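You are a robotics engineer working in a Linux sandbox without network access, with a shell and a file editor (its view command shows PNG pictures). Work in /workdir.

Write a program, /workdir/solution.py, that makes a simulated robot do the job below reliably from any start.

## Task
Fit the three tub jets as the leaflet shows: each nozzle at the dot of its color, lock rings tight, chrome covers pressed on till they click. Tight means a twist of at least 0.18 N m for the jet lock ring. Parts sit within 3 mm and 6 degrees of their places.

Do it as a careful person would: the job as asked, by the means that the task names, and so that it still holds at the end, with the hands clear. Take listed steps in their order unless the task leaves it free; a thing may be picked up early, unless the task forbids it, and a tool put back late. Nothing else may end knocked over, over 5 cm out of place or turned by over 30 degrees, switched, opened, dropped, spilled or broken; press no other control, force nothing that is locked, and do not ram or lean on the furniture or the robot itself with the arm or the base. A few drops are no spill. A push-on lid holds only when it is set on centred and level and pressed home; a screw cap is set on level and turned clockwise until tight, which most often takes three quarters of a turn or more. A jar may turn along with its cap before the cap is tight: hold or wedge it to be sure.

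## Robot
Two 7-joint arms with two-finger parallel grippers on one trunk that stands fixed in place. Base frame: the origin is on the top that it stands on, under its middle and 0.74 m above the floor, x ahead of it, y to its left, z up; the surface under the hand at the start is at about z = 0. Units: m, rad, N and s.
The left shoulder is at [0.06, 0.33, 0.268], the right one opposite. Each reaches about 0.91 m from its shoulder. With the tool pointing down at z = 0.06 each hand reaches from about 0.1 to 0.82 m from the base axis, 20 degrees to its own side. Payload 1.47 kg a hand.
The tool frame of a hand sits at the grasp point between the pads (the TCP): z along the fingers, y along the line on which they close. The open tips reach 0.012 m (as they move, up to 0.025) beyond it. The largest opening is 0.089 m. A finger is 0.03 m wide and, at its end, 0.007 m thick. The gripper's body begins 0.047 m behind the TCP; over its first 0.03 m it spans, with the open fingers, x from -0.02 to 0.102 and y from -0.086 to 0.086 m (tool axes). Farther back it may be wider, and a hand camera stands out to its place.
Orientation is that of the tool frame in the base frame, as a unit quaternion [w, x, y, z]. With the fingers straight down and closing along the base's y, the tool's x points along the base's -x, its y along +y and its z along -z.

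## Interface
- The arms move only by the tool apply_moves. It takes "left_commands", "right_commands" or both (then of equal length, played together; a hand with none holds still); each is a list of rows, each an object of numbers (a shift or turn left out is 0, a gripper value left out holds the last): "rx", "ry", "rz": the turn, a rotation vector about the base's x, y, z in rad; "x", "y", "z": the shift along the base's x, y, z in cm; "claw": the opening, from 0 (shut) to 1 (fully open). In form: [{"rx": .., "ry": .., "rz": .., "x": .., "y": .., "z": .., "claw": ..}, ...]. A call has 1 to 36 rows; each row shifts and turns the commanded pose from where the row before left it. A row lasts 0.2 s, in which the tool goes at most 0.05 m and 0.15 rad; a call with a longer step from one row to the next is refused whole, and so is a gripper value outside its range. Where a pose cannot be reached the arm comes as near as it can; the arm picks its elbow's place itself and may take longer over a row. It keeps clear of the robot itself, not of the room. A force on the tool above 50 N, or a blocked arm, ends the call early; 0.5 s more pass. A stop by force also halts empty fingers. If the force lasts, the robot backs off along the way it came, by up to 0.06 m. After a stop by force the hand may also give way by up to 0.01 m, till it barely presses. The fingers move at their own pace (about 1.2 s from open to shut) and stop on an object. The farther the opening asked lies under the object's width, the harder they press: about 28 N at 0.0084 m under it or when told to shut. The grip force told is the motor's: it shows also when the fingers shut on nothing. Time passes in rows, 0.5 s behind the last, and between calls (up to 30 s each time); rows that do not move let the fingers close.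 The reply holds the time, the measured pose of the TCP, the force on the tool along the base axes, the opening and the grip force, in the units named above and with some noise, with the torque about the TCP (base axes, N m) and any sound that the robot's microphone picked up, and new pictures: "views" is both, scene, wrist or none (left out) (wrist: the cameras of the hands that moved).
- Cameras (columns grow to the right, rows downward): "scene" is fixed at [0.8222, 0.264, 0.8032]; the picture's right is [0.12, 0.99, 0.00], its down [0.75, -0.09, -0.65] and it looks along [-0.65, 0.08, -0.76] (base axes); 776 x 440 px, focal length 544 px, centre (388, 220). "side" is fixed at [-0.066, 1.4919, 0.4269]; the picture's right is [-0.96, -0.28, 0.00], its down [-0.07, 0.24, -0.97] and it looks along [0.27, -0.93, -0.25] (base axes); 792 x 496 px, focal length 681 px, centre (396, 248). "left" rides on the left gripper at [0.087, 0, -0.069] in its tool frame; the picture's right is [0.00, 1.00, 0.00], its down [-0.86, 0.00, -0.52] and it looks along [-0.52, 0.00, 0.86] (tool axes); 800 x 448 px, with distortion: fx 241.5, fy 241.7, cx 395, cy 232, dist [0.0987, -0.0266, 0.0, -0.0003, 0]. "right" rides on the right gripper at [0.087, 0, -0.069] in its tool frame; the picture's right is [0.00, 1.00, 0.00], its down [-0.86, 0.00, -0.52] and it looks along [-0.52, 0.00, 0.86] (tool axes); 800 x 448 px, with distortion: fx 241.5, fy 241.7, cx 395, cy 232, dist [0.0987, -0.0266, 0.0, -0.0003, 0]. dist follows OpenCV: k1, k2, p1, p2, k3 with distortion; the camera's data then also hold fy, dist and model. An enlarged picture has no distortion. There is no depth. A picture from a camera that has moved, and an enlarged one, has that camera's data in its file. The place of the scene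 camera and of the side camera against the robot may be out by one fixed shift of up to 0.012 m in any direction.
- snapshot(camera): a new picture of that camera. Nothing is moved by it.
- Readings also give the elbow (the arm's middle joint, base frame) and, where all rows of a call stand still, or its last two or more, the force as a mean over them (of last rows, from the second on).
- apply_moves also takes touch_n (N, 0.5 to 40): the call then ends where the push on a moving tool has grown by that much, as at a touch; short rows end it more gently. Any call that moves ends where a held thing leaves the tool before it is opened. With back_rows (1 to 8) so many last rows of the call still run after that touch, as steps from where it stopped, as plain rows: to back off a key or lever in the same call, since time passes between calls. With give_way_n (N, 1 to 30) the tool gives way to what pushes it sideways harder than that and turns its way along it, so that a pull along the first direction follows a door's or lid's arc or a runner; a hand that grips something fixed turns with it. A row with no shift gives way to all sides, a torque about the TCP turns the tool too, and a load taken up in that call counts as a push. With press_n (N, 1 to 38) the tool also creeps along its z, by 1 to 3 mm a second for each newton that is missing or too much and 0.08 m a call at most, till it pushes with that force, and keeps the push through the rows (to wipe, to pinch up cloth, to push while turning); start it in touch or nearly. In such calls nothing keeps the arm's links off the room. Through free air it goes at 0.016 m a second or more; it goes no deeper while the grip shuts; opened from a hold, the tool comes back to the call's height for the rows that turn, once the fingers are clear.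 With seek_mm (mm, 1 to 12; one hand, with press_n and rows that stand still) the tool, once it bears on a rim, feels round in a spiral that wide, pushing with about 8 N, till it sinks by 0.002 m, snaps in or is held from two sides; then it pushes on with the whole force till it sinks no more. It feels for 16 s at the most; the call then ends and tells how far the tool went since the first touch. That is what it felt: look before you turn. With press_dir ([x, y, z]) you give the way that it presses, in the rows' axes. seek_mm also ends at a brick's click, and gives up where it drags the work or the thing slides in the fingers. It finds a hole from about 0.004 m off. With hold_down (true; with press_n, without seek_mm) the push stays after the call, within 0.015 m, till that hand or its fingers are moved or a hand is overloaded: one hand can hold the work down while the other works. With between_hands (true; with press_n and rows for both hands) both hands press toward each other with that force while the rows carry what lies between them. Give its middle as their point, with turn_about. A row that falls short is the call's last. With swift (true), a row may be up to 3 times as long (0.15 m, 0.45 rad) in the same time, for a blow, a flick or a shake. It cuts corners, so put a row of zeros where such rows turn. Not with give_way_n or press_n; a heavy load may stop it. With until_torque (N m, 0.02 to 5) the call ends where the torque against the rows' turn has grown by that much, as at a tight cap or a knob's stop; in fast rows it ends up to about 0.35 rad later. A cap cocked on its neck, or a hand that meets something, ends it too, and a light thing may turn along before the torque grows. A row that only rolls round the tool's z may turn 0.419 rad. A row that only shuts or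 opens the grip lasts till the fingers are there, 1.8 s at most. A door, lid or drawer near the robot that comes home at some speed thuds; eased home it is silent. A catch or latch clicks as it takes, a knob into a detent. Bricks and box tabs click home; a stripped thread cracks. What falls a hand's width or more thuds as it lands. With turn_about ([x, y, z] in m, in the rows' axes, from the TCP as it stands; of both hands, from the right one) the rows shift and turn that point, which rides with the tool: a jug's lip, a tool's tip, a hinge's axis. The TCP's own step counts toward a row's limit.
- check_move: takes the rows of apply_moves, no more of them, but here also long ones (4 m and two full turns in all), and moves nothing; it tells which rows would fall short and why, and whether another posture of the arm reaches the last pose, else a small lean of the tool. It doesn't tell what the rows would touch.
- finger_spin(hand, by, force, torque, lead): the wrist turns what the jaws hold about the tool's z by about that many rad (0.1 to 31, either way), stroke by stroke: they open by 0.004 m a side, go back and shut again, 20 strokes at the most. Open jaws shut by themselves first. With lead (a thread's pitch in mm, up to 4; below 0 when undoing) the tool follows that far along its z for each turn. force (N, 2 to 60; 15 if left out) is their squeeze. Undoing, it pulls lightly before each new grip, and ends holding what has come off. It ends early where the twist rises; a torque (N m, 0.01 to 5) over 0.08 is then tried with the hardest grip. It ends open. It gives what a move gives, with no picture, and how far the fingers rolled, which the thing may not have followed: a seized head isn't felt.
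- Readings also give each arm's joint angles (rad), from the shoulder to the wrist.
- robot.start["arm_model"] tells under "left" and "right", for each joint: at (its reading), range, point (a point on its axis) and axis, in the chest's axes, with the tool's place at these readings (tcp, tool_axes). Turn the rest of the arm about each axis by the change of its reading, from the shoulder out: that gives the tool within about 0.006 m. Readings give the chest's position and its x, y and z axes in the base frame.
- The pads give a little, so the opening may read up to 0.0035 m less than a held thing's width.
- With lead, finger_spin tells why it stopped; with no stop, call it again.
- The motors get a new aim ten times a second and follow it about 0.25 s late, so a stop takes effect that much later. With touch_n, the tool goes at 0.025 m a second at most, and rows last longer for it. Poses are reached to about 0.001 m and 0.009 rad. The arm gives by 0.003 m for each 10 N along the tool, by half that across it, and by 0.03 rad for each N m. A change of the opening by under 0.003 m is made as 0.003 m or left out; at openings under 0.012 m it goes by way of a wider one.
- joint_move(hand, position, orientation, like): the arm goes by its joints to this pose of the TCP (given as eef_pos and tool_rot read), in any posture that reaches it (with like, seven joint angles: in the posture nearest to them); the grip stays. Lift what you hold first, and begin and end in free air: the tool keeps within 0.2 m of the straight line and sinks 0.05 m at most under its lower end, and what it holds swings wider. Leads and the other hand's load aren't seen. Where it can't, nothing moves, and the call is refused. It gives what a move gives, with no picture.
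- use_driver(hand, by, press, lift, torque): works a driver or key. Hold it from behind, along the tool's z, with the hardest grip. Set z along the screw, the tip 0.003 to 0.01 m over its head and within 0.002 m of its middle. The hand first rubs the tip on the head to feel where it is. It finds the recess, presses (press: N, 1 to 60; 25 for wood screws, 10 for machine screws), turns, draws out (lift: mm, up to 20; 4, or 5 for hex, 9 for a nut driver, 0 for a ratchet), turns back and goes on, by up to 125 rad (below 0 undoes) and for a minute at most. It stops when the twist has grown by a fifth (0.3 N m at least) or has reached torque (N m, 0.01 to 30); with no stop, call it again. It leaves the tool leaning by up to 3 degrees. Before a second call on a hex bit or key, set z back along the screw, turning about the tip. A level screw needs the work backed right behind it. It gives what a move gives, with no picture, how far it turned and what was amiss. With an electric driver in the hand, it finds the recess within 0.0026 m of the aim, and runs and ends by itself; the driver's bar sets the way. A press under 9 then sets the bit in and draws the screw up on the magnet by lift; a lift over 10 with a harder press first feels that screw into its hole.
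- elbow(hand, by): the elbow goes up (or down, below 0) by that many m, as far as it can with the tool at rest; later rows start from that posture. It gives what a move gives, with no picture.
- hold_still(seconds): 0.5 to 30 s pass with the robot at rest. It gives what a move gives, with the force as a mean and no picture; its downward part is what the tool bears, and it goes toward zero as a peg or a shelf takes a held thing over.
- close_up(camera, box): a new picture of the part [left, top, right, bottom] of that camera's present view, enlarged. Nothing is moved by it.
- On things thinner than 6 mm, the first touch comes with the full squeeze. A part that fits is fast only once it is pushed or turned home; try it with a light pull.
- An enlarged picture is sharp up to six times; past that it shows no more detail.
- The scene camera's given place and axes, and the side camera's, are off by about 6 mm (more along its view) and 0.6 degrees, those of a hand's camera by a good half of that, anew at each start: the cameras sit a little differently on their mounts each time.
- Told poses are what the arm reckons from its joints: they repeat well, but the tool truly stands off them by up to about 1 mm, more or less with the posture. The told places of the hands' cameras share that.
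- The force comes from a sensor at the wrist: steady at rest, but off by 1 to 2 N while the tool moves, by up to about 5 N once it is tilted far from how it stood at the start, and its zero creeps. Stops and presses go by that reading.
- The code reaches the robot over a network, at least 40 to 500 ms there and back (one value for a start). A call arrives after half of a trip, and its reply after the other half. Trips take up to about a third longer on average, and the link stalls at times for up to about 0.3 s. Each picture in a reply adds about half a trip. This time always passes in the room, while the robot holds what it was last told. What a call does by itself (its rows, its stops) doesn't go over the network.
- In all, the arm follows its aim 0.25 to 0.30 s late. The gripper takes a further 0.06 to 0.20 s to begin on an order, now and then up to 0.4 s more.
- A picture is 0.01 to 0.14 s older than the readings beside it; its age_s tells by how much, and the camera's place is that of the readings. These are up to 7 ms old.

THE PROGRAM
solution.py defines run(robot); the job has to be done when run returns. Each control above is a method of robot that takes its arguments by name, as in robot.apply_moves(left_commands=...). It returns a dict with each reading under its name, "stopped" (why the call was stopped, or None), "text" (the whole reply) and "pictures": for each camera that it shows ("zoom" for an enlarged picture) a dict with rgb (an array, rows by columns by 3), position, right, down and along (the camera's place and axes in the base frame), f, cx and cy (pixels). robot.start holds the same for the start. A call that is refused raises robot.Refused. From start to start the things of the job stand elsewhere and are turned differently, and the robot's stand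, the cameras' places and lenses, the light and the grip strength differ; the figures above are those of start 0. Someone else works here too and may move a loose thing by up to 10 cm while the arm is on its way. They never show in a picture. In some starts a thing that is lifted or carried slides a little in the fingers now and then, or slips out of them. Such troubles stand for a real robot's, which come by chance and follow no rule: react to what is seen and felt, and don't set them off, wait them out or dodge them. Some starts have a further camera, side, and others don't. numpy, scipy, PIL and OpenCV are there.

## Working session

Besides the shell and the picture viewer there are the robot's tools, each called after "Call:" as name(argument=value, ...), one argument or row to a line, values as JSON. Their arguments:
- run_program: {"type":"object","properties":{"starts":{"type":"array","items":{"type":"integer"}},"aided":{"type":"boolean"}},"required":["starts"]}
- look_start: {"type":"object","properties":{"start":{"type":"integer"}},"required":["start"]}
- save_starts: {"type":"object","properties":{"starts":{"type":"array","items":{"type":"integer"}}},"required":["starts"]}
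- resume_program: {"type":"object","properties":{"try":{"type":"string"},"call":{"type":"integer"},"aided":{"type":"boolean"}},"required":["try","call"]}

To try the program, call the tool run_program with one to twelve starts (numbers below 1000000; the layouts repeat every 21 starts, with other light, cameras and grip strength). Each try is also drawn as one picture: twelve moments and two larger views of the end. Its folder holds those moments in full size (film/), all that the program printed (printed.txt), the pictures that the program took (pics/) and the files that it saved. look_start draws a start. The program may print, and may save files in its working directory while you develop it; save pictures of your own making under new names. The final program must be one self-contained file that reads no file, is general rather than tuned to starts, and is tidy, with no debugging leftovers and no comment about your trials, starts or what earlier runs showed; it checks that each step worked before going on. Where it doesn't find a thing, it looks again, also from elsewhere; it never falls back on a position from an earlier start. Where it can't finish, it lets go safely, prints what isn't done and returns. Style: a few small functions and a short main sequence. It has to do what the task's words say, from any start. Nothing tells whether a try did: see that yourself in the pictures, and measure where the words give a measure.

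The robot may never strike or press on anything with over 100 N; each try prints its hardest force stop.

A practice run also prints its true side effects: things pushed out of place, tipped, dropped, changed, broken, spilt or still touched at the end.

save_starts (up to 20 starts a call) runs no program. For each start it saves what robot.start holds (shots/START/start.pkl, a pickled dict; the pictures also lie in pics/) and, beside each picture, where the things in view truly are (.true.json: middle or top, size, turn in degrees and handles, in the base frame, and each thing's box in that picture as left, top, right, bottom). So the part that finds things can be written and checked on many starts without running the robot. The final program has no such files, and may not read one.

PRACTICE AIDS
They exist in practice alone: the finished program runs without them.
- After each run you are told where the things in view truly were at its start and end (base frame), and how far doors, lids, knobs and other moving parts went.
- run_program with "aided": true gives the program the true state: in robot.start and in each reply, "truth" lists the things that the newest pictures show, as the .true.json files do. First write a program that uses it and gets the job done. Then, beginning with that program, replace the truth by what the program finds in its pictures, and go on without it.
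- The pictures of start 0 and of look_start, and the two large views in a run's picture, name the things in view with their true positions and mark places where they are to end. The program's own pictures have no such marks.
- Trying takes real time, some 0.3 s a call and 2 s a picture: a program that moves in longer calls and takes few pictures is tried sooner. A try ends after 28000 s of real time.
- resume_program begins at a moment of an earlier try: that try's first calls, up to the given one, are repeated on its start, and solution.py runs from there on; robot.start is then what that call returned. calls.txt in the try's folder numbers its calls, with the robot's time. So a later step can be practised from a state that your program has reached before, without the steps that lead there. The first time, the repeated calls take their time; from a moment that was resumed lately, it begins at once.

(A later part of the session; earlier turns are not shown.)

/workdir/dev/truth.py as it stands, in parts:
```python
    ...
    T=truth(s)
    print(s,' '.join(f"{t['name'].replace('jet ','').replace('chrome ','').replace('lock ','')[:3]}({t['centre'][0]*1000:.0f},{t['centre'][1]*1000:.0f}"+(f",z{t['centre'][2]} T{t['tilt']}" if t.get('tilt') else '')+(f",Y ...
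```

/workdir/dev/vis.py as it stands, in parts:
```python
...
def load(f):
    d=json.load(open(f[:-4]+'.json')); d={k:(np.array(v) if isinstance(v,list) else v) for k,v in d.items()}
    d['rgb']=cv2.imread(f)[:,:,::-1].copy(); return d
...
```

Call:
run_program(
  starts=[1,3,5,7,10,12,14,16,19,20],
  aided=true,
)

```text
start 1: the program ran to its end; ended at 177 s after 119 calls; force stops 0; side effects: none; picture: runs/016_start1/film.png
truly, at the start (base frame, m): blue jet nozzle middle [0.325, 0.674, 0.035], turned 29.0 degrees; jet gasket middle [0.213, 0.135, 0.017], turned -90.0 degrees; yellow jet nozzle middle [0.116, 0.491, 0.028], turned -71.0 degrees; jet gasket middle [0.258, 0.05, 0.017], turned -90.0 degrees; grey jet nozzle middle [0.277, 0.546, 0.035], turned -32.0 degrees; jet gasket middle [0.303, 0.135, 0.017], turned -90.0 degrees; jet lock ring middle [0.433, 0.604, 0.015], turned -178.0 degrees; chrome jet cover middle [0.393, 0.301, 0.021], turned -173.0 degrees; jet lock ring middle [0.361, 0.505, 0.015], turned -132.0 degrees; chrome jet cover middle [0.366, 0.205, 0.021], turned -75.0 degrees; jet lock ring middle [0.403, 0.43, 0.015], turned -90.0 degrees; chrome jet cover middle [0.423, 0.019, 0.021], turned 159.0 degrees; jet panel middle [0.253, 0.35, 0.039], turned -90.0 degrees; tub jets board middle [0.328, 0.35, 0.007], turned -90.0 degrees; tub jets leaflet middle [0.6, 0.35, 0.133], turned -90.0 degrees; teal pajama top middle [0.31, -0.228, 0.022], its own corners (two of the hem, then the upper outer ends) [[0.333, -0.279, 0.003], [0.304, -0.224, 0.002], [0.372, -0.196, 0.001], [0.195, -0.272, 0.002]], the middle of its top edge [0.275, -0.183, 0.002], 22% lying open
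truly, at the end (base frame, m): blue jet nozzle middle [0.325, 0.674, 0.035], turned 29.0 degrees; jet gasket middle [0.213, 0.135, 0.017], turned -90.0 degrees; yellow jet nozzle middle [0.116, 0.491, 0.028], turned -71.0 degrees; jet gasket middle [0.258, 0.05, 0.017], turned -90.0 degrees; grey jet nozzle middle [0.278, 0.547, 0.035], turned -32.0 degrees; jet gasket middle [0.301, 0.135, 0.017], turned -90.0 degrees; jet lock ring middle [0.433, 0.604, 0.015], turned -178.0 degrees; chrome jet cover middle [0.35, 0.269, 0.021], turned -171.0 degrees; jet lock ring middle [0.361, 0.505, 0.015], turned -132.0 degrees; chrome jet cover middle [0.366, 0.199, 0.021], turned -75.0 degrees; jet lock ring middle [0.404, 0.43, 0.015], turned -90.0 degrees; chrome jet cover middle [0.423, 0.019, 0.021], turned 159.0 degrees; jet panel middle [0.253, 0.35, 0.039], turned -90.0 degrees; tub jets board middle [0.328, 0.35, 0.007], turned -90.0 degrees; teal pajama top middle [0.31, -0.228, 0.022], its own corners (two of the hem, then the upper outer ends) [[0.333, -0.279, 0.003], [0.304, -0.224, 0.002], [0.372, -0.196, 0.001], [0.195, -0.272, 0.002]], the middle of its top edge [0.275, -0.183, 0.002], 22% lying open; tub jets leaflet middle [0.6, 0.35, 0.133], turned -90.0 degrees

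start 3: the program ran to its end; ended at 211 s after 119 calls; force stops 0; side effects: none; picture: runs/016_start3/film.png
truly, at the start (base frame, m): blue jet nozzle middle [0.268, 0.575, 0.035], turned -179.0 degrees; jet gasket middle [0.213, 0.035, 0.017], turned -90.0 degrees; yellow jet nozzle middle [0.11, 0.499, 0.014], turned -85.0 degrees; jet gasket middle [0.258, -0.05, 0.017], turned -90.0 degrees; grey jet nozzle middle [0.265, 0.501, 0.035], turned 9.0 degrees; jet gasket middle [0.303, 0.035, 0.017], turned -90.0 degrees; jet lock ring middle [0.443, 0.498, 0.015], turned 42.0 degrees; chrome jet cover middle [0.424, 0.179, 0.021], turned -139.0 degrees; jet lock ring middle [0.403, 0.415, 0.015], turned -90.0 degrees; chrome jet cover middle [0.375, 0.09, 0.021], turned 170.0 degrees; jet lock ring middle [0.374, 0.33, 0.015], turned -111.0 degrees; chrome jet cover middle [0.436, -0.002, 0.021], turned -111.0 degrees; jet panel middle [0.253, 0.25, 0.039], turned -90.0 degrees; tub jets board middle [0.328, 0.25, 0.007], turned -90.0 degrees; tub jets leaflet middle [0.6, 0.25, 0.133], turned -90.0 degrees
truly, at the end (base frame, m): blue jet nozzle middle [0.268, 0.575, 0.035], turned -179.0 degrees; jet gasket middle [0.213, 0.035, 0.017], turned -90.0 degrees; yellow jet nozzle middle [0.11, 0.499, 0.014], turned -85.0 degrees; jet gasket middle [0.258, -0.05, 0.017], turned -90.0 degrees; grey jet nozzle middle [0.266, 0.501, 0.035], turned 9.0 degrees; jet gasket middle [0.303, 0.035, 0.017], turned -90.0 degrees; jet lock ring middle [0.443, 0.498, 0.015], turned 42.0 degrees; chrome jet cover middle [0.423, 0.178, 0.021], turned -139.0 degrees; jet lock ring middle [0.403, 0.415, 0.015], turned -90.0 degrees; chrome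 jet cover middle [0.375, 0.09, 0.021], turned 170.0 degrees; jet lock ring middle [0.374, 0.33, 0.015], turned -111.0 degrees; chrome jet cover middle [0.436, -0.002, 0.021], turned -111.0 degrees; jet panel middle [0.253, 0.25, 0.039], turned -90.0 degrees; tub jets board middle [0.328, 0.25, 0.007], turned -90.0 degrees; teal pajama top middle [0.31, -0.328, 0.022], its own corners (two of the hem, then the upper outer ends) [[0.333, -0.379, 0.003], [0.304, -0.324, 0.002], [0.372, -0.296, 0.001], [0.195, -0.372, 0.002]], the middle of its top edge [0.275, -0.283, 0.002], 22% lying open; tub jets leaflet middle [0.6, 0.25, 0.133], turned -90.0 degrees

start 5: the program ran to its end; ended at 152 s after 119 calls; force stops 0; side effects: none; picture: runs/016_start5/film.png
truly, at the start (base frame, m): blue jet nozzle middle [0.236, 0.649, 0.035], turned -67.0 degrees; jet gasket middle [0.213, 0.135, 0.017], turned -90.0 degrees; yellow jet nozzle middle [0.164, 0.572, 0.035], turned -150.0 degrees; jet gasket middle [0.258, 0.05, 0.017], turned -90.0 degrees; grey jet nozzle middle [0.259, 0.581, 0.035], turned -176.0 degrees; jet gasket middle [0.303, 0.135, 0.017], turned -90.0 degrees; jet lock ring middle [0.403, 0.6, 0.015], turned -90.0 degrees; chrome jet cover middle [0.435, 0.303, 0.021], turned 44.0 degrees; jet lock ring middle [0.434, 0.529, 0.015], turned -137.0 degrees; chrome jet cover middle [0.371, 0.196, 0.021], turned -175.0 degrees; jet lock ring middle [0.418, 0.398, 0.015], turned -91.0 degrees; chrome jet cover middle [0.417, 0.079, 0.021], turned -155.0 degrees; jet panel middle [0.253, 0.35, 0.039], turned -90.0 degrees; tub jets board middle [0.328, 0.35, 0.007], turned -90.0 degrees; tub jets leaflet middle [0.601, 0.352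, 0.133], turned -90.0 degrees; teal pajama top middle [0.31, -0.228, 0.022], its own corners (two of the hem, then the upper outer ends) [[0.333, -0.279, 0.003], [0.304, -0.224, 0.002], [0.372, -0.196, 0.001], [0.195, -0.272, 0.002]], the middle of its top edge [0.275, -0.183, 0.002], 22% lying open
truly, at the end (base frame, m): blue jet nozzle middle [0.236, 0.649, 0.035], turned -67.0 degrees; jet gasket middle [0.213, 0.135, 0.017], turned -90.0 degrees; yellow jet nozzle middle [0.164, 0.572, 0.035], turned -150.0 degrees; jet gasket middle [0.258, 0.05, 0.017], turned -90.0 degrees; grey jet nozzle middle [0.259, 0.581, 0.035], turned -177.0 degrees; jet gasket middle [0.302, 0.135, 0.017], turned -90.0 degrees; jet lock ring middle [0.403, 0.6, 0.015], turned -90.0 degrees; chrome jet cover middle [0.435, 0.303, 0.021], turned 44.0 degrees; jet lock ring middle [0.434, 0.529, 0.015], turned -137.0 degrees; chrome jet cover middle [0.371, 0.196, 0.021], turned -175.0 degrees; jet lock ring middle [0.418, 0.398, 0.015], turned -91.0 degrees; chrome jet cover middle [0.419, 0.079, 0.021], turned -155.0 degrees; jet panel middle [0.253, 0.35, 0.039], turned -90.0 degrees; tub jets board middle [0.328, 0.35, 0.007], turned -90.0 degrees; teal pajama top middle [0.31, -0.228, 0.022], its own corners (two of the hem, then the upper outer ends) [[0.333, -0.279, 0.003], [0.304, -0.224, 0.002], [0.372, -0.196, 0.001], [0.195, -0.272, 0.002]], the middle of its top edge [0.275, -0.183, 0.002], 22% lying open; tub jets leaflet middle [0.601, 0.352, 0.133], turned -90.0 degrees

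start 7: the program ran to its end; ended at 149 s after 119 calls; force stops 0; side effects: none; picture: runs/016_start7/film.png
truly, at the start (base frame, m): blue jet nozzle middle [0.265, 0.509, 0.035], turned -124.0 degrees; jet gasket middle [0.213, 0.035, 0.017], turned -90.0 degrees; yellow jet nozzle middle [0.162, 0.489, 0.035], turned -63.0 degrees; jet gasket middle [0.258, -0.05, 0.017], turned -90.0 degrees; grey jet nozzle middle [0.211, 0.467, 0.035], turned -109.0 degrees; jet gasket middle [0.303, 0.035, 0.017], turned -90.0 degrees; jet lock ring middle [0.377, 0.488, 0.015], turned -156.0 degrees; chrome jet cover middle [0.376, 0.196, 0.021], turned -10.0 degrees; jet lock ring middle [0.437, 0.411, 0.015], turned -94.0 degrees; chrome jet cover middle [0.383, 0.093, 0.021], turned -73.0 degrees; jet lock ring middle [0.384, 0.319, 0.015], turned -47.0 degrees; chrome jet cover middle [0.444, -0.059, 0.021], turned 70.0 degrees; tub jets leaflet middle [0.6, 0.25, 0.133], turned -90.0 degrees; jet panel middle [0.253, 0.25, 0.039], turned -90.0 degrees; tub jets board middle [0.328, 0.25, 0.007], turned -90.0 degrees
truly, at the end (base frame, m): blue jet nozzle middle [0.265, 0.509, 0.035], turned -124.0 degrees; jet gasket middle [0.213, 0.035, 0.017], turned -90.0 degrees; yellow jet nozzle middle [0.162, 0.489, 0.035], turned -63.0 degrees; jet gasket middle [0.258, -0.05, 0.017], turned -90.0 degrees; grey jet nozzle middle [0.21, 0.467, 0.035], turned -109.0 degrees; jet gasket middle [0.303, 0.035, 0.017], turned -90.0 degrees; jet lock ring middle [0.377, 0.488, 0.015], turned -156.0 degrees; chrome jet cover middle [0.376, 0.196, 0.021], turned -10.0 degrees; jet lock ring middle [0.437, 0.411, 0.015], turned -94.0 degrees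; chrome jet cover middle [0.385, 0.093, 0.021], turned -73.0 degrees; jet lock ring middle [0.383, 0.32, 0.015], turned -47.0 degrees; chrome jet cover middle [0.444, -0.059, 0.021], turned 70.0 degrees; jet panel middle [0.253, 0.25, 0.039], turned -90.0 degrees; tub jets board middle [0.328, 0.25, 0.007], turned -90.0 degrees; teal pajama top middle [0.31, -0.328, 0.022], its own corners (two of the hem, then the upper outer ends) [[0.333, -0.379, 0.003], [0.304, -0.324, 0.002], [0.372, -0.296, 0.001], [0.195, -0.372, 0.002]], the middle of its top edge [0.275, -0.283, 0.002], 22% lying open; tub jets leaflet middle [0.6, 0.25, 0.133], turned -90.0 degrees

start 10: the program ran to its end; ended at 157 s after 119 calls; force stops 0; side effects: none; picture: runs/016_start10/film.png
truly, at the start (base frame, m): blue jet nozzle middle [0.163, 0.739, 0.028], turned -111.0 degrees; jet gasket middle [0.213, 0.135, 0.017], turned -90.0 degrees; yellow jet nozzle middle [0.106, 0.557, 0.028], turned -152.0 degrees; jet gasket middle [0.258, 0.05, 0.017], turned -90.0 degrees; grey jet nozzle middle [0.287, 0.582, 0.035], turned -81.0 degrees; jet gasket middle [0.303, 0.135, 0.017], turned -90.0 degrees; jet lock ring middle [0.365, 0.585, 0.015], turned 28.0 degrees; chrome jet cover middle [0.396, 0.29, 0.021], turned -96.0 degrees; jet lock ring middle [0.403, 0.515, 0.015], turned -90.0 degrees; chrome jet cover middle [0.442, 0.181, 0.021], turned -150.0 degrees; jet lock ring middle [0.403, 0.43, 0.015], turned -90.0 degrees; chrome jet cover middle [0.403, 0.1, 0.021], turned -90.0 degrees; tub jets leaflet middle [0.6, 0.35, 0.133], turned -90.0 degrees; jet panel middle [0.253, 0.35, 0.039], turned -90.0 degrees; tub jets board middle [0.328, 0.35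, 0.007], turned -90.0 degrees; teal pajama top middle [0.31, -0.228, 0.022], its own corners (two of the hem, then the upper outer ends) [[0.333, -0.279, 0.003], [0.304, -0.224, 0.002], [0.372, -0.196, 0.001], [0.195, -0.272, 0.002]], the middle of its top edge [0.275, -0.183, 0.002], 22% lying open
truly, at the end (base frame, m): blue jet nozzle middle [0.163, 0.739, 0.028], turned -111.0 degrees; jet gasket middle [0.213, 0.135, 0.017], turned -90.0 degrees; yellow jet nozzle middle [0.106, 0.557, 0.028], turned -152.0 degrees; jet gasket middle [0.258, 0.05, 0.017], turned -90.0 degrees; grey jet nozzle middle [0.287, 0.582, 0.035], turned -80.0 degrees; jet gasket middle [0.303, 0.135, 0.017], turned -90.0 degrees; jet lock ring middle [0.365, 0.585, 0.015], turned 28.0 degrees; chrome jet cover middle [0.396, 0.29, 0.021], turned -96.0 degrees; jet lock ring middle [0.403, 0.515, 0.015], turned -90.0 degrees; chrome jet cover middle [0.442, 0.181, 0.021], turned -150.0 degrees; jet lock ring middle [0.4, 0.43, 0.015], turned -90.0 degrees; chrome jet cover middle [0.402, 0.1, 0.021], turned -90.0 degrees; jet panel middle [0.253, 0.35, 0.039], turned -90.0 degrees; tub jets board middle [0.328, 0.35, 0.007], turned -90.0 degrees; teal pajama top middle [0.31, -0.228, 0.022], its own corners (two of the hem, then the upper outer ends) [[0.333, -0.279, 0.003], [0.304, -0.224, 0.002], [0.372, -0.196, 0.001], [0.195, -0.272, 0.002]], the middle of its top edge [0.275, -0.183, 0.002], 22% lying open; tub jets leaflet middle [0.6, 0.35, 0.133], turned -90.0 degrees

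start 12: the program ran to its end; ended at 169 s after 119 calls; force stops 0; side effects: none; picture: runs/016_start12/film.png
truly, at the start (base frame, m): blue jet nozzle middle [0.234, 0.638, 0.035], turned -11.0 degrees; jet gasket middle [0.213, 0.135, 0.017], turned -90.0 degrees; yellow jet nozzle middle [0.109, 0.53, 0.028], turned 115.0 degrees; jet gasket middle [0.258, 0.05, 0.017], turned -90.0 degrees; grey jet nozzle middle [0.26, 0.584, 0.035], turned 103.0 degrees; jet gasket middle [0.303, 0.135, 0.017], turned -90.0 degrees; jet lock ring middle [0.403, 0.6, 0.015], turned -90.0 degrees; chrome jet cover middle [0.376, 0.296, 0.021], turned 8.0 degrees; jet lock ring middle [0.403, 0.515, 0.015], turned -90.0 degrees; chrome jet cover middle [0.403, 0.19, 0.021], turned -90.0 degrees; jet lock ring middle [0.421, 0.426, 0.015], turned -24.0 degrees; chrome jet cover middle [0.379, 0.08, 0.021], turned -117.0 degrees; teal pajama top middle [0.31, -0.228, 0.022], its own corners (two of the hem, then the upper outer ends) [[0.333, -0.279, 0.003], [0.304, -0.224, 0.002], [0.372, -0.196, 0.001], [0.195, -0.272, 0.002]], the middle of its top edge [0.275, -0.183, 0.002], 22% lying open
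truly, at the end (base frame, m): blue jet nozzle middle [0.234, 0.638, 0.035], turned -11.0 degrees; jet gasket middle [0.213, 0.135, 0.017], turned -90.0 degrees; yellow jet nozzle middle [0.109, 0.53, 0.028], turned 115.0 degrees; jet gasket middle [0.258, 0.05, 0.017], turned -90.0 degrees; grey jet nozzle middle [0.261, 0.584, 0.035], turned 103.0 degrees; jet gasket middle [0.303, 0.135, 0.017], turned -90.0 degrees; jet lock ring middle [0.403, 0.6, 0.015], turned -90.0 degrees; chrome jet cover middle [0.376, 0.296, 0.021], turned 8.0 degrees; jet lock ring middle [0.404, 0.515, 0.015], turned -90.0 degrees; chrome jet cover middle [0.404, 0.19, 0.021], turned -90.0 degrees; jet lock ring middle [0.421, 0.426, 0.015], turned -24.0 degrees; chrome jet cover middle [0.379, 0.08, 0.021], turned -117.0 degrees; jet panel middle [0.253, 0.35, 0.039], turned -90.0 degrees; tub jets board middle [0.328, 0.35, 0.007], turned -90.0 degrees; teal pajama top middle [0.31, -0.228, 0.022], its own corners (two of the hem, then the upper outer ends) [[0.333, -0.279, 0.003], [0.304, -0.224, 0.002], [0.372, -0.196, 0.001], [0.195, -0.272, 0.002]], the middle of its top edge [0.275, -0.183, 0.002], 22% lying open; tub jets leaflet middle [0.604, 0.346, 0.133], turned -90.0 degrees

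start 14: the program ran to its end; ended at 181 s after 119 calls; force stops 0; side effects: none; picture: runs/016_start14/film.png
truly, at the start (base frame, m): blue jet nozzle middle [0.248, 0.692, 0.035], turned 112.0 degrees; jet gasket middle [0.213, 0.135, 0.017], turned -90.0 degrees; yellow jet nozzle middle [0.107, 0.585, 0.014], turned -93.0 degrees; jet gasket middle [0.258, 0.05, 0.017], turned -90.0 degrees; grey jet nozzle middle [0.266, 0.567, 0.035], turned -2.0 degrees; jet gasket middle [0.303, 0.135, 0.017], turned -90.0 degrees; jet lock ring middle [0.403, 0.6, 0.015], turned -90.0 degrees; chrome jet cover middle [0.403, 0.28, 0.021], turned -90.0 degrees; jet lock ring middle [0.418, 0.534, 0.015], turned -81.0 degrees; chrome jet cover middle [0.394, 0.197, 0.021], turned -4.0 degrees; jet lock ring middle [0.361, 0.439, 0.015], turned 137.0 degrees; chrome jet cover middle [0.386, 0.098, 0.021], turned 3.0 degrees; tub jets leaflet middle [0.6, 0.35, 0.133], turned -90.0 degrees; jet panel middle [0.253, 0.35, 0.039], turned -90.0 degrees; tub jets board middle [0.328, 0.35, 0.007], turned -90.0 degrees
truly, at the end (base frame, m): blue jet nozzle middle [0.248, 0.692, 0.035], turned 112.0 degrees; jet gasket middle [0.213, 0.135, 0.017], turned -90.0 degrees; yellow jet nozzle middle [0.107, 0.585, 0.014], turned -93.0 degrees; jet gasket middle [0.258, 0.05, 0.017], turned -90.0 degrees; grey jet nozzle middle [0.266, 0.568, 0.035], turned -2.0 degrees; jet gasket middle [0.303, 0.136, 0.017], turned -90.0 degrees; jet lock ring middle [0.403, 0.599, 0.015], turned -90.0 degrees; chrome jet cover middle [0.403, 0.28, 0.021], turned -90.0 degrees; jet lock ring middle [0.419, 0.533, 0.015], turned -81.0 degrees; chrome jet cover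 middle [0.394, 0.197, 0.021], turned -4.0 degrees; jet lock ring middle [0.361, 0.439, 0.015], turned 137.0 degrees; chrome jet cover middle [0.386, 0.098, 0.021], turned 3.0 degrees; jet panel middle [0.253, 0.35, 0.039], turned -90.0 degrees; tub jets board middle [0.328, 0.35, 0.007], turned -90.0 degrees; teal pajama top middle [0.31, -0.228, 0.022], its own corners (two of the hem, then the upper outer ends) [[0.333, -0.279, 0.003], [0.304, -0.224, 0.002], [0.372, -0.196, 0.001], [0.195, -0.272, 0.002]], the middle of its top edge [0.275, -0.183, 0.002], 22% lying open; tub jets leaflet middle [0.6, 0.35, 0.133], turned -90.0 degrees

start 16: the program ran to its end; ended at 173 s after 119 calls; force stops 0; side effects: none; picture: runs/016_start16/film.png
truly, at the start (base frame, m): blue jet nozzle middle [0.212, 0.765, 0.028], turned -131.0 degrees; jet gasket middle [0.213, 0.135, 0.017], turned -90.0 degrees; yellow jet nozzle middle [0.187, 0.6, 0.035], turned -125.0 degrees; jet gasket middle [0.258, 0.05, 0.017], turned -90.0 degrees; grey jet nozzle middle [0.327, 0.595, 0.035], turned 125.0 degrees; jet gasket middle [0.303, 0.135, 0.017], turned -90.0 degrees; jet lock ring middle [0.403, 0.6, 0.015], turned -90.0 degrees; chrome jet cover middle [0.37, 0.303, 0.021], turned 103.0 degrees; jet lock ring middle [0.435, 0.524, 0.015], turned 50.0 degrees; chrome jet cover middle [0.416, 0.199, 0.021], turned -43.0 degrees; jet lock ring middle [0.436, 0.433, 0.015], turned -62.0 degrees; chrome jet cover middle [0.405, 0.069, 0.021], turned 163.0 degrees; jet panel middle [0.253, 0.35, 0.039], turned -90.0 degrees; tub jets board middle [0.328, 0.35, 0.007], turned -90.0 degrees; tub jets leaflet middle [0.6, 0.35, 0.133], turned -90.0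 degrees; teal pajama top middle [0.31, -0.228, 0.022], its own corners (two of the hem, then the upper outer ends) [[0.333, -0.279, 0.003], [0.304, -0.224, 0.002], [0.372, -0.196, 0.001], [0.195, -0.272, 0.002]], the middle of its top edge [0.275, -0.183, 0.002], 22% lying open
truly, at the end (base frame, m): blue jet nozzle middle [0.212, 0.765, 0.028], turned -131.0 degrees; jet gasket middle [0.213, 0.135, 0.017], turned -90.0 degrees; yellow jet nozzle middle [0.187, 0.6, 0.035], turned -125.0 degrees; jet gasket middle [0.258, 0.05, 0.017], turned -90.0 degrees; grey jet nozzle middle [0.326, 0.595, 0.035], turned 128.0 degrees; jet gasket middle [0.302, 0.134, 0.017], turned -90.0 degrees; jet lock ring middle [0.435, 0.644, 0.015], turned -89.0 degrees; chrome jet cover middle [0.37, 0.303, 0.021], turned 103.0 degrees; jet lock ring middle [0.435, 0.524, 0.015], turned 50.0 degrees; chrome jet cover middle [0.416, 0.199, 0.021], turned -43.0 degrees; jet lock ring middle [0.436, 0.433, 0.015], turned -62.0 degrees; chrome jet cover middle [0.404, 0.068, 0.021], turned 163.0 degrees; jet panel middle [0.253, 0.35, 0.039], turned -90.0 degrees; tub jets board middle [0.328, 0.35, 0.007], turned -90.0 degrees; teal pajama top middle [0.31, -0.228, 0.022], its own corners (two of the hem, then the upper outer ends) [[0.333, -0.279, 0.003], [0.304, -0.224, 0.002], [0.372, -0.196, 0.001], [0.195, -0.272, 0.002]], the middle of its top edge [0.275, -0.183, 0.002], 22% lying open; tub jets leaflet middle [0.6, 0.35, 0.133], turned -90.0 degrees

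start 19: the program ran to its end; ended at 157 s after 119 calls; force stops 0; side effects: none; picture: runs/016_start19/film.png
truly, at the start (base frame, m): blue jet nozzle middle [0.276, 0.751, 0.014], turned -5.0 degrees; jet gasket middle [0.213, 0.135, 0.017], turned -90.0 degrees; yellow jet nozzle middle [0.117, 0.508, 0.014], turned -92.0 degrees; jet gasket middle [0.258, 0.05, 0.017], turned -90.0 degrees; grey jet nozzle middle [0.308, 0.602, 0.035], turned -79.0 degrees; jet gasket middle [0.303, 0.135, 0.017], turned -90.0 degrees; jet lock ring middle [0.405, 0.573, 0.015], turned -78.0 degrees; chrome jet cover middle [0.443, 0.279, 0.021], turned -31.0 degrees; jet lock ring middle [0.397, 0.497, 0.015], turned 85.0 degrees; chrome jet cover middle [0.403, 0.19, 0.021], turned -90.0 degrees; jet lock ring middle [0.394, 0.414, 0.015], turned 0.0 degrees; chrome jet cover middle [0.414, 0.059, 0.021], turned -38.0 degrees; tub jets leaflet middle [0.6, 0.35, 0.133], turned -90.0 degrees; tub jets board middle [0.328, 0.35, 0.007], turned -90.0 degrees; jet panel middle [0.253, 0.35, 0.039], turned -90.0 degrees; teal pajama top middle [0.31, -0.228, 0.022], its own corners (two of the hem, then the upper outer ends) [[0.333, -0.279, 0.003], [0.304, -0.224, 0.002], [0.372, -0.196, 0.001], [0.195, -0.272, 0.002]], the middle of its top edge [0.275, -0.183, 0.002], 22% lying open
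truly, at the end (base frame, m): blue jet nozzle middle [0.276, 0.751, 0.014], turned -5.0 degrees; jet gasket middle [0.213, 0.135, 0.017], turned -90.0 degrees; yellow jet nozzle middle [0.117, 0.508, 0.014], turned -92.0 degrees; jet gasket middle [0.258, 0.05, 0.017], turned -90.0 degrees; grey jet nozzle middle [0.308, 0.601, 0.035], turned -71.0 degrees; jet gasket middle [0.302, 0.135, 0.017], turned -90.0 degrees; jet lock ring middle [0.405, 0.573, 0.015], turned -78.0 degrees; chrome jet cover middle [0.443, 0.279, 0.021], turned -31.0 degrees; jet lock ring middle [0.397, 0.496, 0.015], turned 86.0 degrees; chrome jet cover middle [0.404, 0.191, 0.021], turned -90.0 degrees; jet lock ring middle [0.394, 0.414, 0.015], turned 0.0 degrees; chrome jet cover middle [0.414, 0.059, 0.021], turned -38.0 degrees; jet panel middle [0.253, 0.35, 0.039], turned -90.0 degrees; tub jets board middle [0.328, 0.35, 0.007], turned -90.0 degrees; teal pajama top middle [0.31, -0.228, 0.022], its own corners (two of the hem, then the upper outer ends) [[0.333, -0.279, 0.003], [0.304, -0.224, 0.002], [0.372, -0.196, 0.001], [0.195, -0.272, 0.002]], the middle of its top edge [0.275, -0.183, 0.002], 22% lying open; tub jets leaflet middle [0.6, 0.35, 0.133], turned -90.0 degrees

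start 20: the program ran to its end; ended at 195 s after 119 calls; force stops 0; side effects: none; picture: runs/016_start20/film.png
truly, at the start (base frame, m): blue jet nozzle middle [0.356, 0.659, 0.028], turned 39.0 degrees; jet gasket middle [0.213, 0.035, 0.017], turned -90.0 degrees; yellow jet nozzle middle [0.243, 0.446, 0.035], turned -46.0 degrees; jet gasket middle [0.258, -0.05, 0.017], turned -90.0 degrees; grey jet nozzle middle [0.324, 0.475, 0.035], turned -90.0 degrees; jet gasket middle [0.303, 0.035, 0.017], turned -90.0 degrees; jet lock ring middle [0.403, 0.5, 0.015], turned -90.0 degrees; chrome jet cover middle [0.443, 0.2, 0.021], turned 154.0 degrees; jet lock ring middle [0.414, 0.43, 0.015], turned 165.0 degrees; chrome jet cover middle [0.417, 0.084, 0.021], turned -121.0 degrees; jet lock ring middle [0.428, 0.338, 0.015], turned 31.0 degrees; chrome jet cover middle [0.437, -0.004, 0.021], turned -165.0 degrees; tub jets leaflet middle [0.6, 0.25, 0.133], turned -90.0 degrees; jet panel middle [0.253, 0.25, 0.039], turned -90.0 degrees; tub jets board middle [0.328, 0.25, 0.007], turned -90.0 degrees
truly, at the end (base frame, m): blue jet nozzle middle [0.356, 0.659, 0.028], turned 39.0 degrees; jet gasket middle [0.213, 0.035, 0.017], turned -90.0 degrees; yellow jet nozzle middle [0.243, 0.446, 0.035], turned -46.0 degrees; jet gasket middle [0.258, -0.05, 0.017], turned -90.0 degrees; grey jet nozzle middle [0.325, 0.475, 0.035], turned -90.0 degrees; jet gasket middle [0.303, 0.035, 0.017], turned -90.0 degrees; jet lock ring middle [0.404, 0.5, 0.015], turned -90.0 degrees; chrome jet cover middle [0.443, 0.2, 0.021], turned 154.0 degrees; jet lock ring middle [0.414, 0.43, 0.015], turned 165.0 degrees; chrome jet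 cover middle [0.418, 0.084, 0.021], turned -121.0 degrees; jet lock ring middle [0.428, 0.338, 0.015], turned 31.0 degrees; chrome jet cover middle [0.437, -0.004, 0.021], turned -165.0 degrees; jet panel middle [0.253, 0.25, 0.039], turned -90.0 degrees; tub jets board middle [0.328, 0.25, 0.007], turned -90.0 degrees; teal pajama top middle [0.31, -0.328, 0.022], its own corners (two of the hem, then the upper outer ends) [[0.333, -0.379, 0.003], [0.304, -0.324, 0.002], [0.372, -0.296, 0.001], [0.195, -0.372, 0.002]], the middle of its top edge [0.275, -0.283, 0.002], 22% lying open; tub jets leaflet middle [0.6, 0.25, 0.133], turned -90.0 degrees
```

```bash
cd /workdir
find runs/016_start1 -name data.pkl; cat > dev/data.py <<'EOF'
import pickle,cv2,glob,numpy as np
STARTS=[1,3,5,7,10,12,14,16,19,20]
def data(s,run='016'):
    D=pickle.load(open(glob.glob(f'/workdir/runs/{run}_start{s}/**/data.pkl',recursive=True)[0],'rb'))
    for h in D['shots']: h['pic']['rgb']=cv2.imdecode(h['pic']['rgb'],1)
    return D
def sheet(ims,cols,W,out):
    H=int(W*0.56); ims=[cv2.resize(i[:,:,::-1],(W,H),interpolation=cv2.INTER_AREA) for i in ims]
    while len(ims)%cols: ims.append(np.zeros_like(ims[0]))
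    cv2.imwrite(out,np.vstack([np.hstack(ims[i:i+cols]) for i in range(0,len(ims),cols)]))
EOF
python3 - <<'EOF'
import sys; sys.path.insert(0,'dev')
from data import *
np.set_printoptions(precision=1,suppress=True)
ims=[]
for s in STARTS:
    D=data(s)
    if s in (1,3,7): print(s,D['track'])
    o=f'{s}:'
    for h in D['shots']:
        k=h['tag'].split()
        if k[0] in('grasp','held'):
            t=min([t for t in h['truth'] if k[1] in t['name']],key=lambda t:np.linalg.norm(t['centre']-h['p']))
            o+=f" {k[0][0]}{k[1][:3]}{np.round((t['centre']-h['p'])*1000).astype(int).tolist()}"+(f"T{t['tilt']}" if t['tilt'] else '')
    print(o.replace(', ',','))
    if s in (3,10,19): ims+=[h['pic']['rgb'] for h in D['shots'][:4]]
sheet(ims,2,780,'dev/a.png')
EOF
```

```text
runs/016_start1/data.pkl
1 [[-0.1, 0.1, -0.0], [-0.1, -0.1, 0.1], [0.4, 0.0, 0.6], [0.4, 0.2, -0.1], [0.4, 0.4, 0.2], [0.9, 0.0, 0.0], [0.0, 0.4, 0.1], [0.4, 0.0, 0.0], [0.3, 0.0, 0.9], [0.2, 0.0, -0.1], [0.3, -0.3, 0.2], [0.2, -0.4, 0.9], [0.3, -0.4, 0.2]]
1: ggre[0,0,-29] hgre[0,0,-30] gloc[0,0,-18] hloc[0,0,-18] gcov[-5,0,-22] hcov[-5,0,-22] ggas[-1,0,-17] hgas[-1,0,-18]
3 [[0.5, -0.2, -0.2], [0.4, -0.1, -0.2], [0.1, -0.2, -0.4], [0.4, 0.2, -0.1], [0.0, -0.1, 0.4], [0.6, -0.7, 0.2], [0.7, 0.4, 0.3], [0.0, -0.5, 0.1], [0.1, -0.5, 0.0], [0.0, -0.4, 0.2], [0.6, 0.0, 0.0], [0.2, 0.0, 0.1], [0.2, -0.6, 0.2]]
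3: ggre[0,0,-29] hgre[0,0,-29] gloc[0,0,-18] hloc[0,0,-18] gcov[-1,0,-14] hcov[-1,0,-15] ggas[0,0,-18] hgas[0,0,-19]
5: ggre[0,-1,-30] hgre[0,0,-30] gloc[-1,-1,-18] hloc[-1,0,-19] gcov[1,0,-15] hcov[1,0,-15] ggas[-1,-1,-16] hgas[-1,0,-17]
7 [[0.2, 0.2, -0.3], [0.2, 0.1, -0.1], [-0.4, 0.6, 0.1], [-0.1, 0.5, -0.4], [-0.2, 0.5, 0.1], [-0.1, 0.2, 0.1], [0.3, 0.2, 0.1], [0.3, 0.7, 0.1], [0.3, 0.5, 0.0], [0.3, 0.7, -0.2], [-0.3, 0.4, -0.1], [0.4, 0.7, 0.4], [-0.2, 0.5, 0.2]]
7: ggre[-1,-1,-30] hgre[-1,0,-30] gloc[-1,0,-19] hloc[-1,0,-19] gcov[0,0,-14] hcov[0,0,-15] ggas[-1,0,-18] hgas[0,0,-19]
10: ggre[0,0,-30] hgre[0,0,-30] gloc[0,1,-19] hloc[-3,0,-22] gcov[0,0,-14] hcov[-1,0,-11] ggas[-1,0,-17] hgas[-1,0,-18]
12: ggre[0,0,-31] hgre[1,0,-31] gloc[1,1,-19] hloc[1,0,-21] gcov[0,-1,-14] hcov[1,0,-15] ggas[1,0,-16] hgas[0,0,-17]
14: ggre[0,0,-30] hgre[0,0,-30] gloc[0,0,-18] hloc[-1,0,-18] gcov[0,0,-14] hcov[0,0,-14] ggas[0,0,-17] hgas[0,0,-18]
16: ggre[-1,1,-29] hgre[-1,0,-29] gloc[0,0,-20] hloc[0,1,-19] gcov[-1,0,-14] hcov[-1,-1,-13] ggas[-1,0,-18] hgas[0,-1,-18]
19: ggre[-1,0,-29] hgre[0,0,-29] gloc[0,0,-19] hloc[0,-1,-20] gcov[1,0,-14] hcov[1,0,-15] ggas[-1,0,-16] hgas[0,1,-19]
20: ggre[0,0,-30] hgre[0,0,-29] gloc[0,-1,-18] hloc[1,0,-18] gcov[1,0,-14] hcov[2,0,-14] ggas[-1,0,-17] hgas[-1,1,-17]
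```

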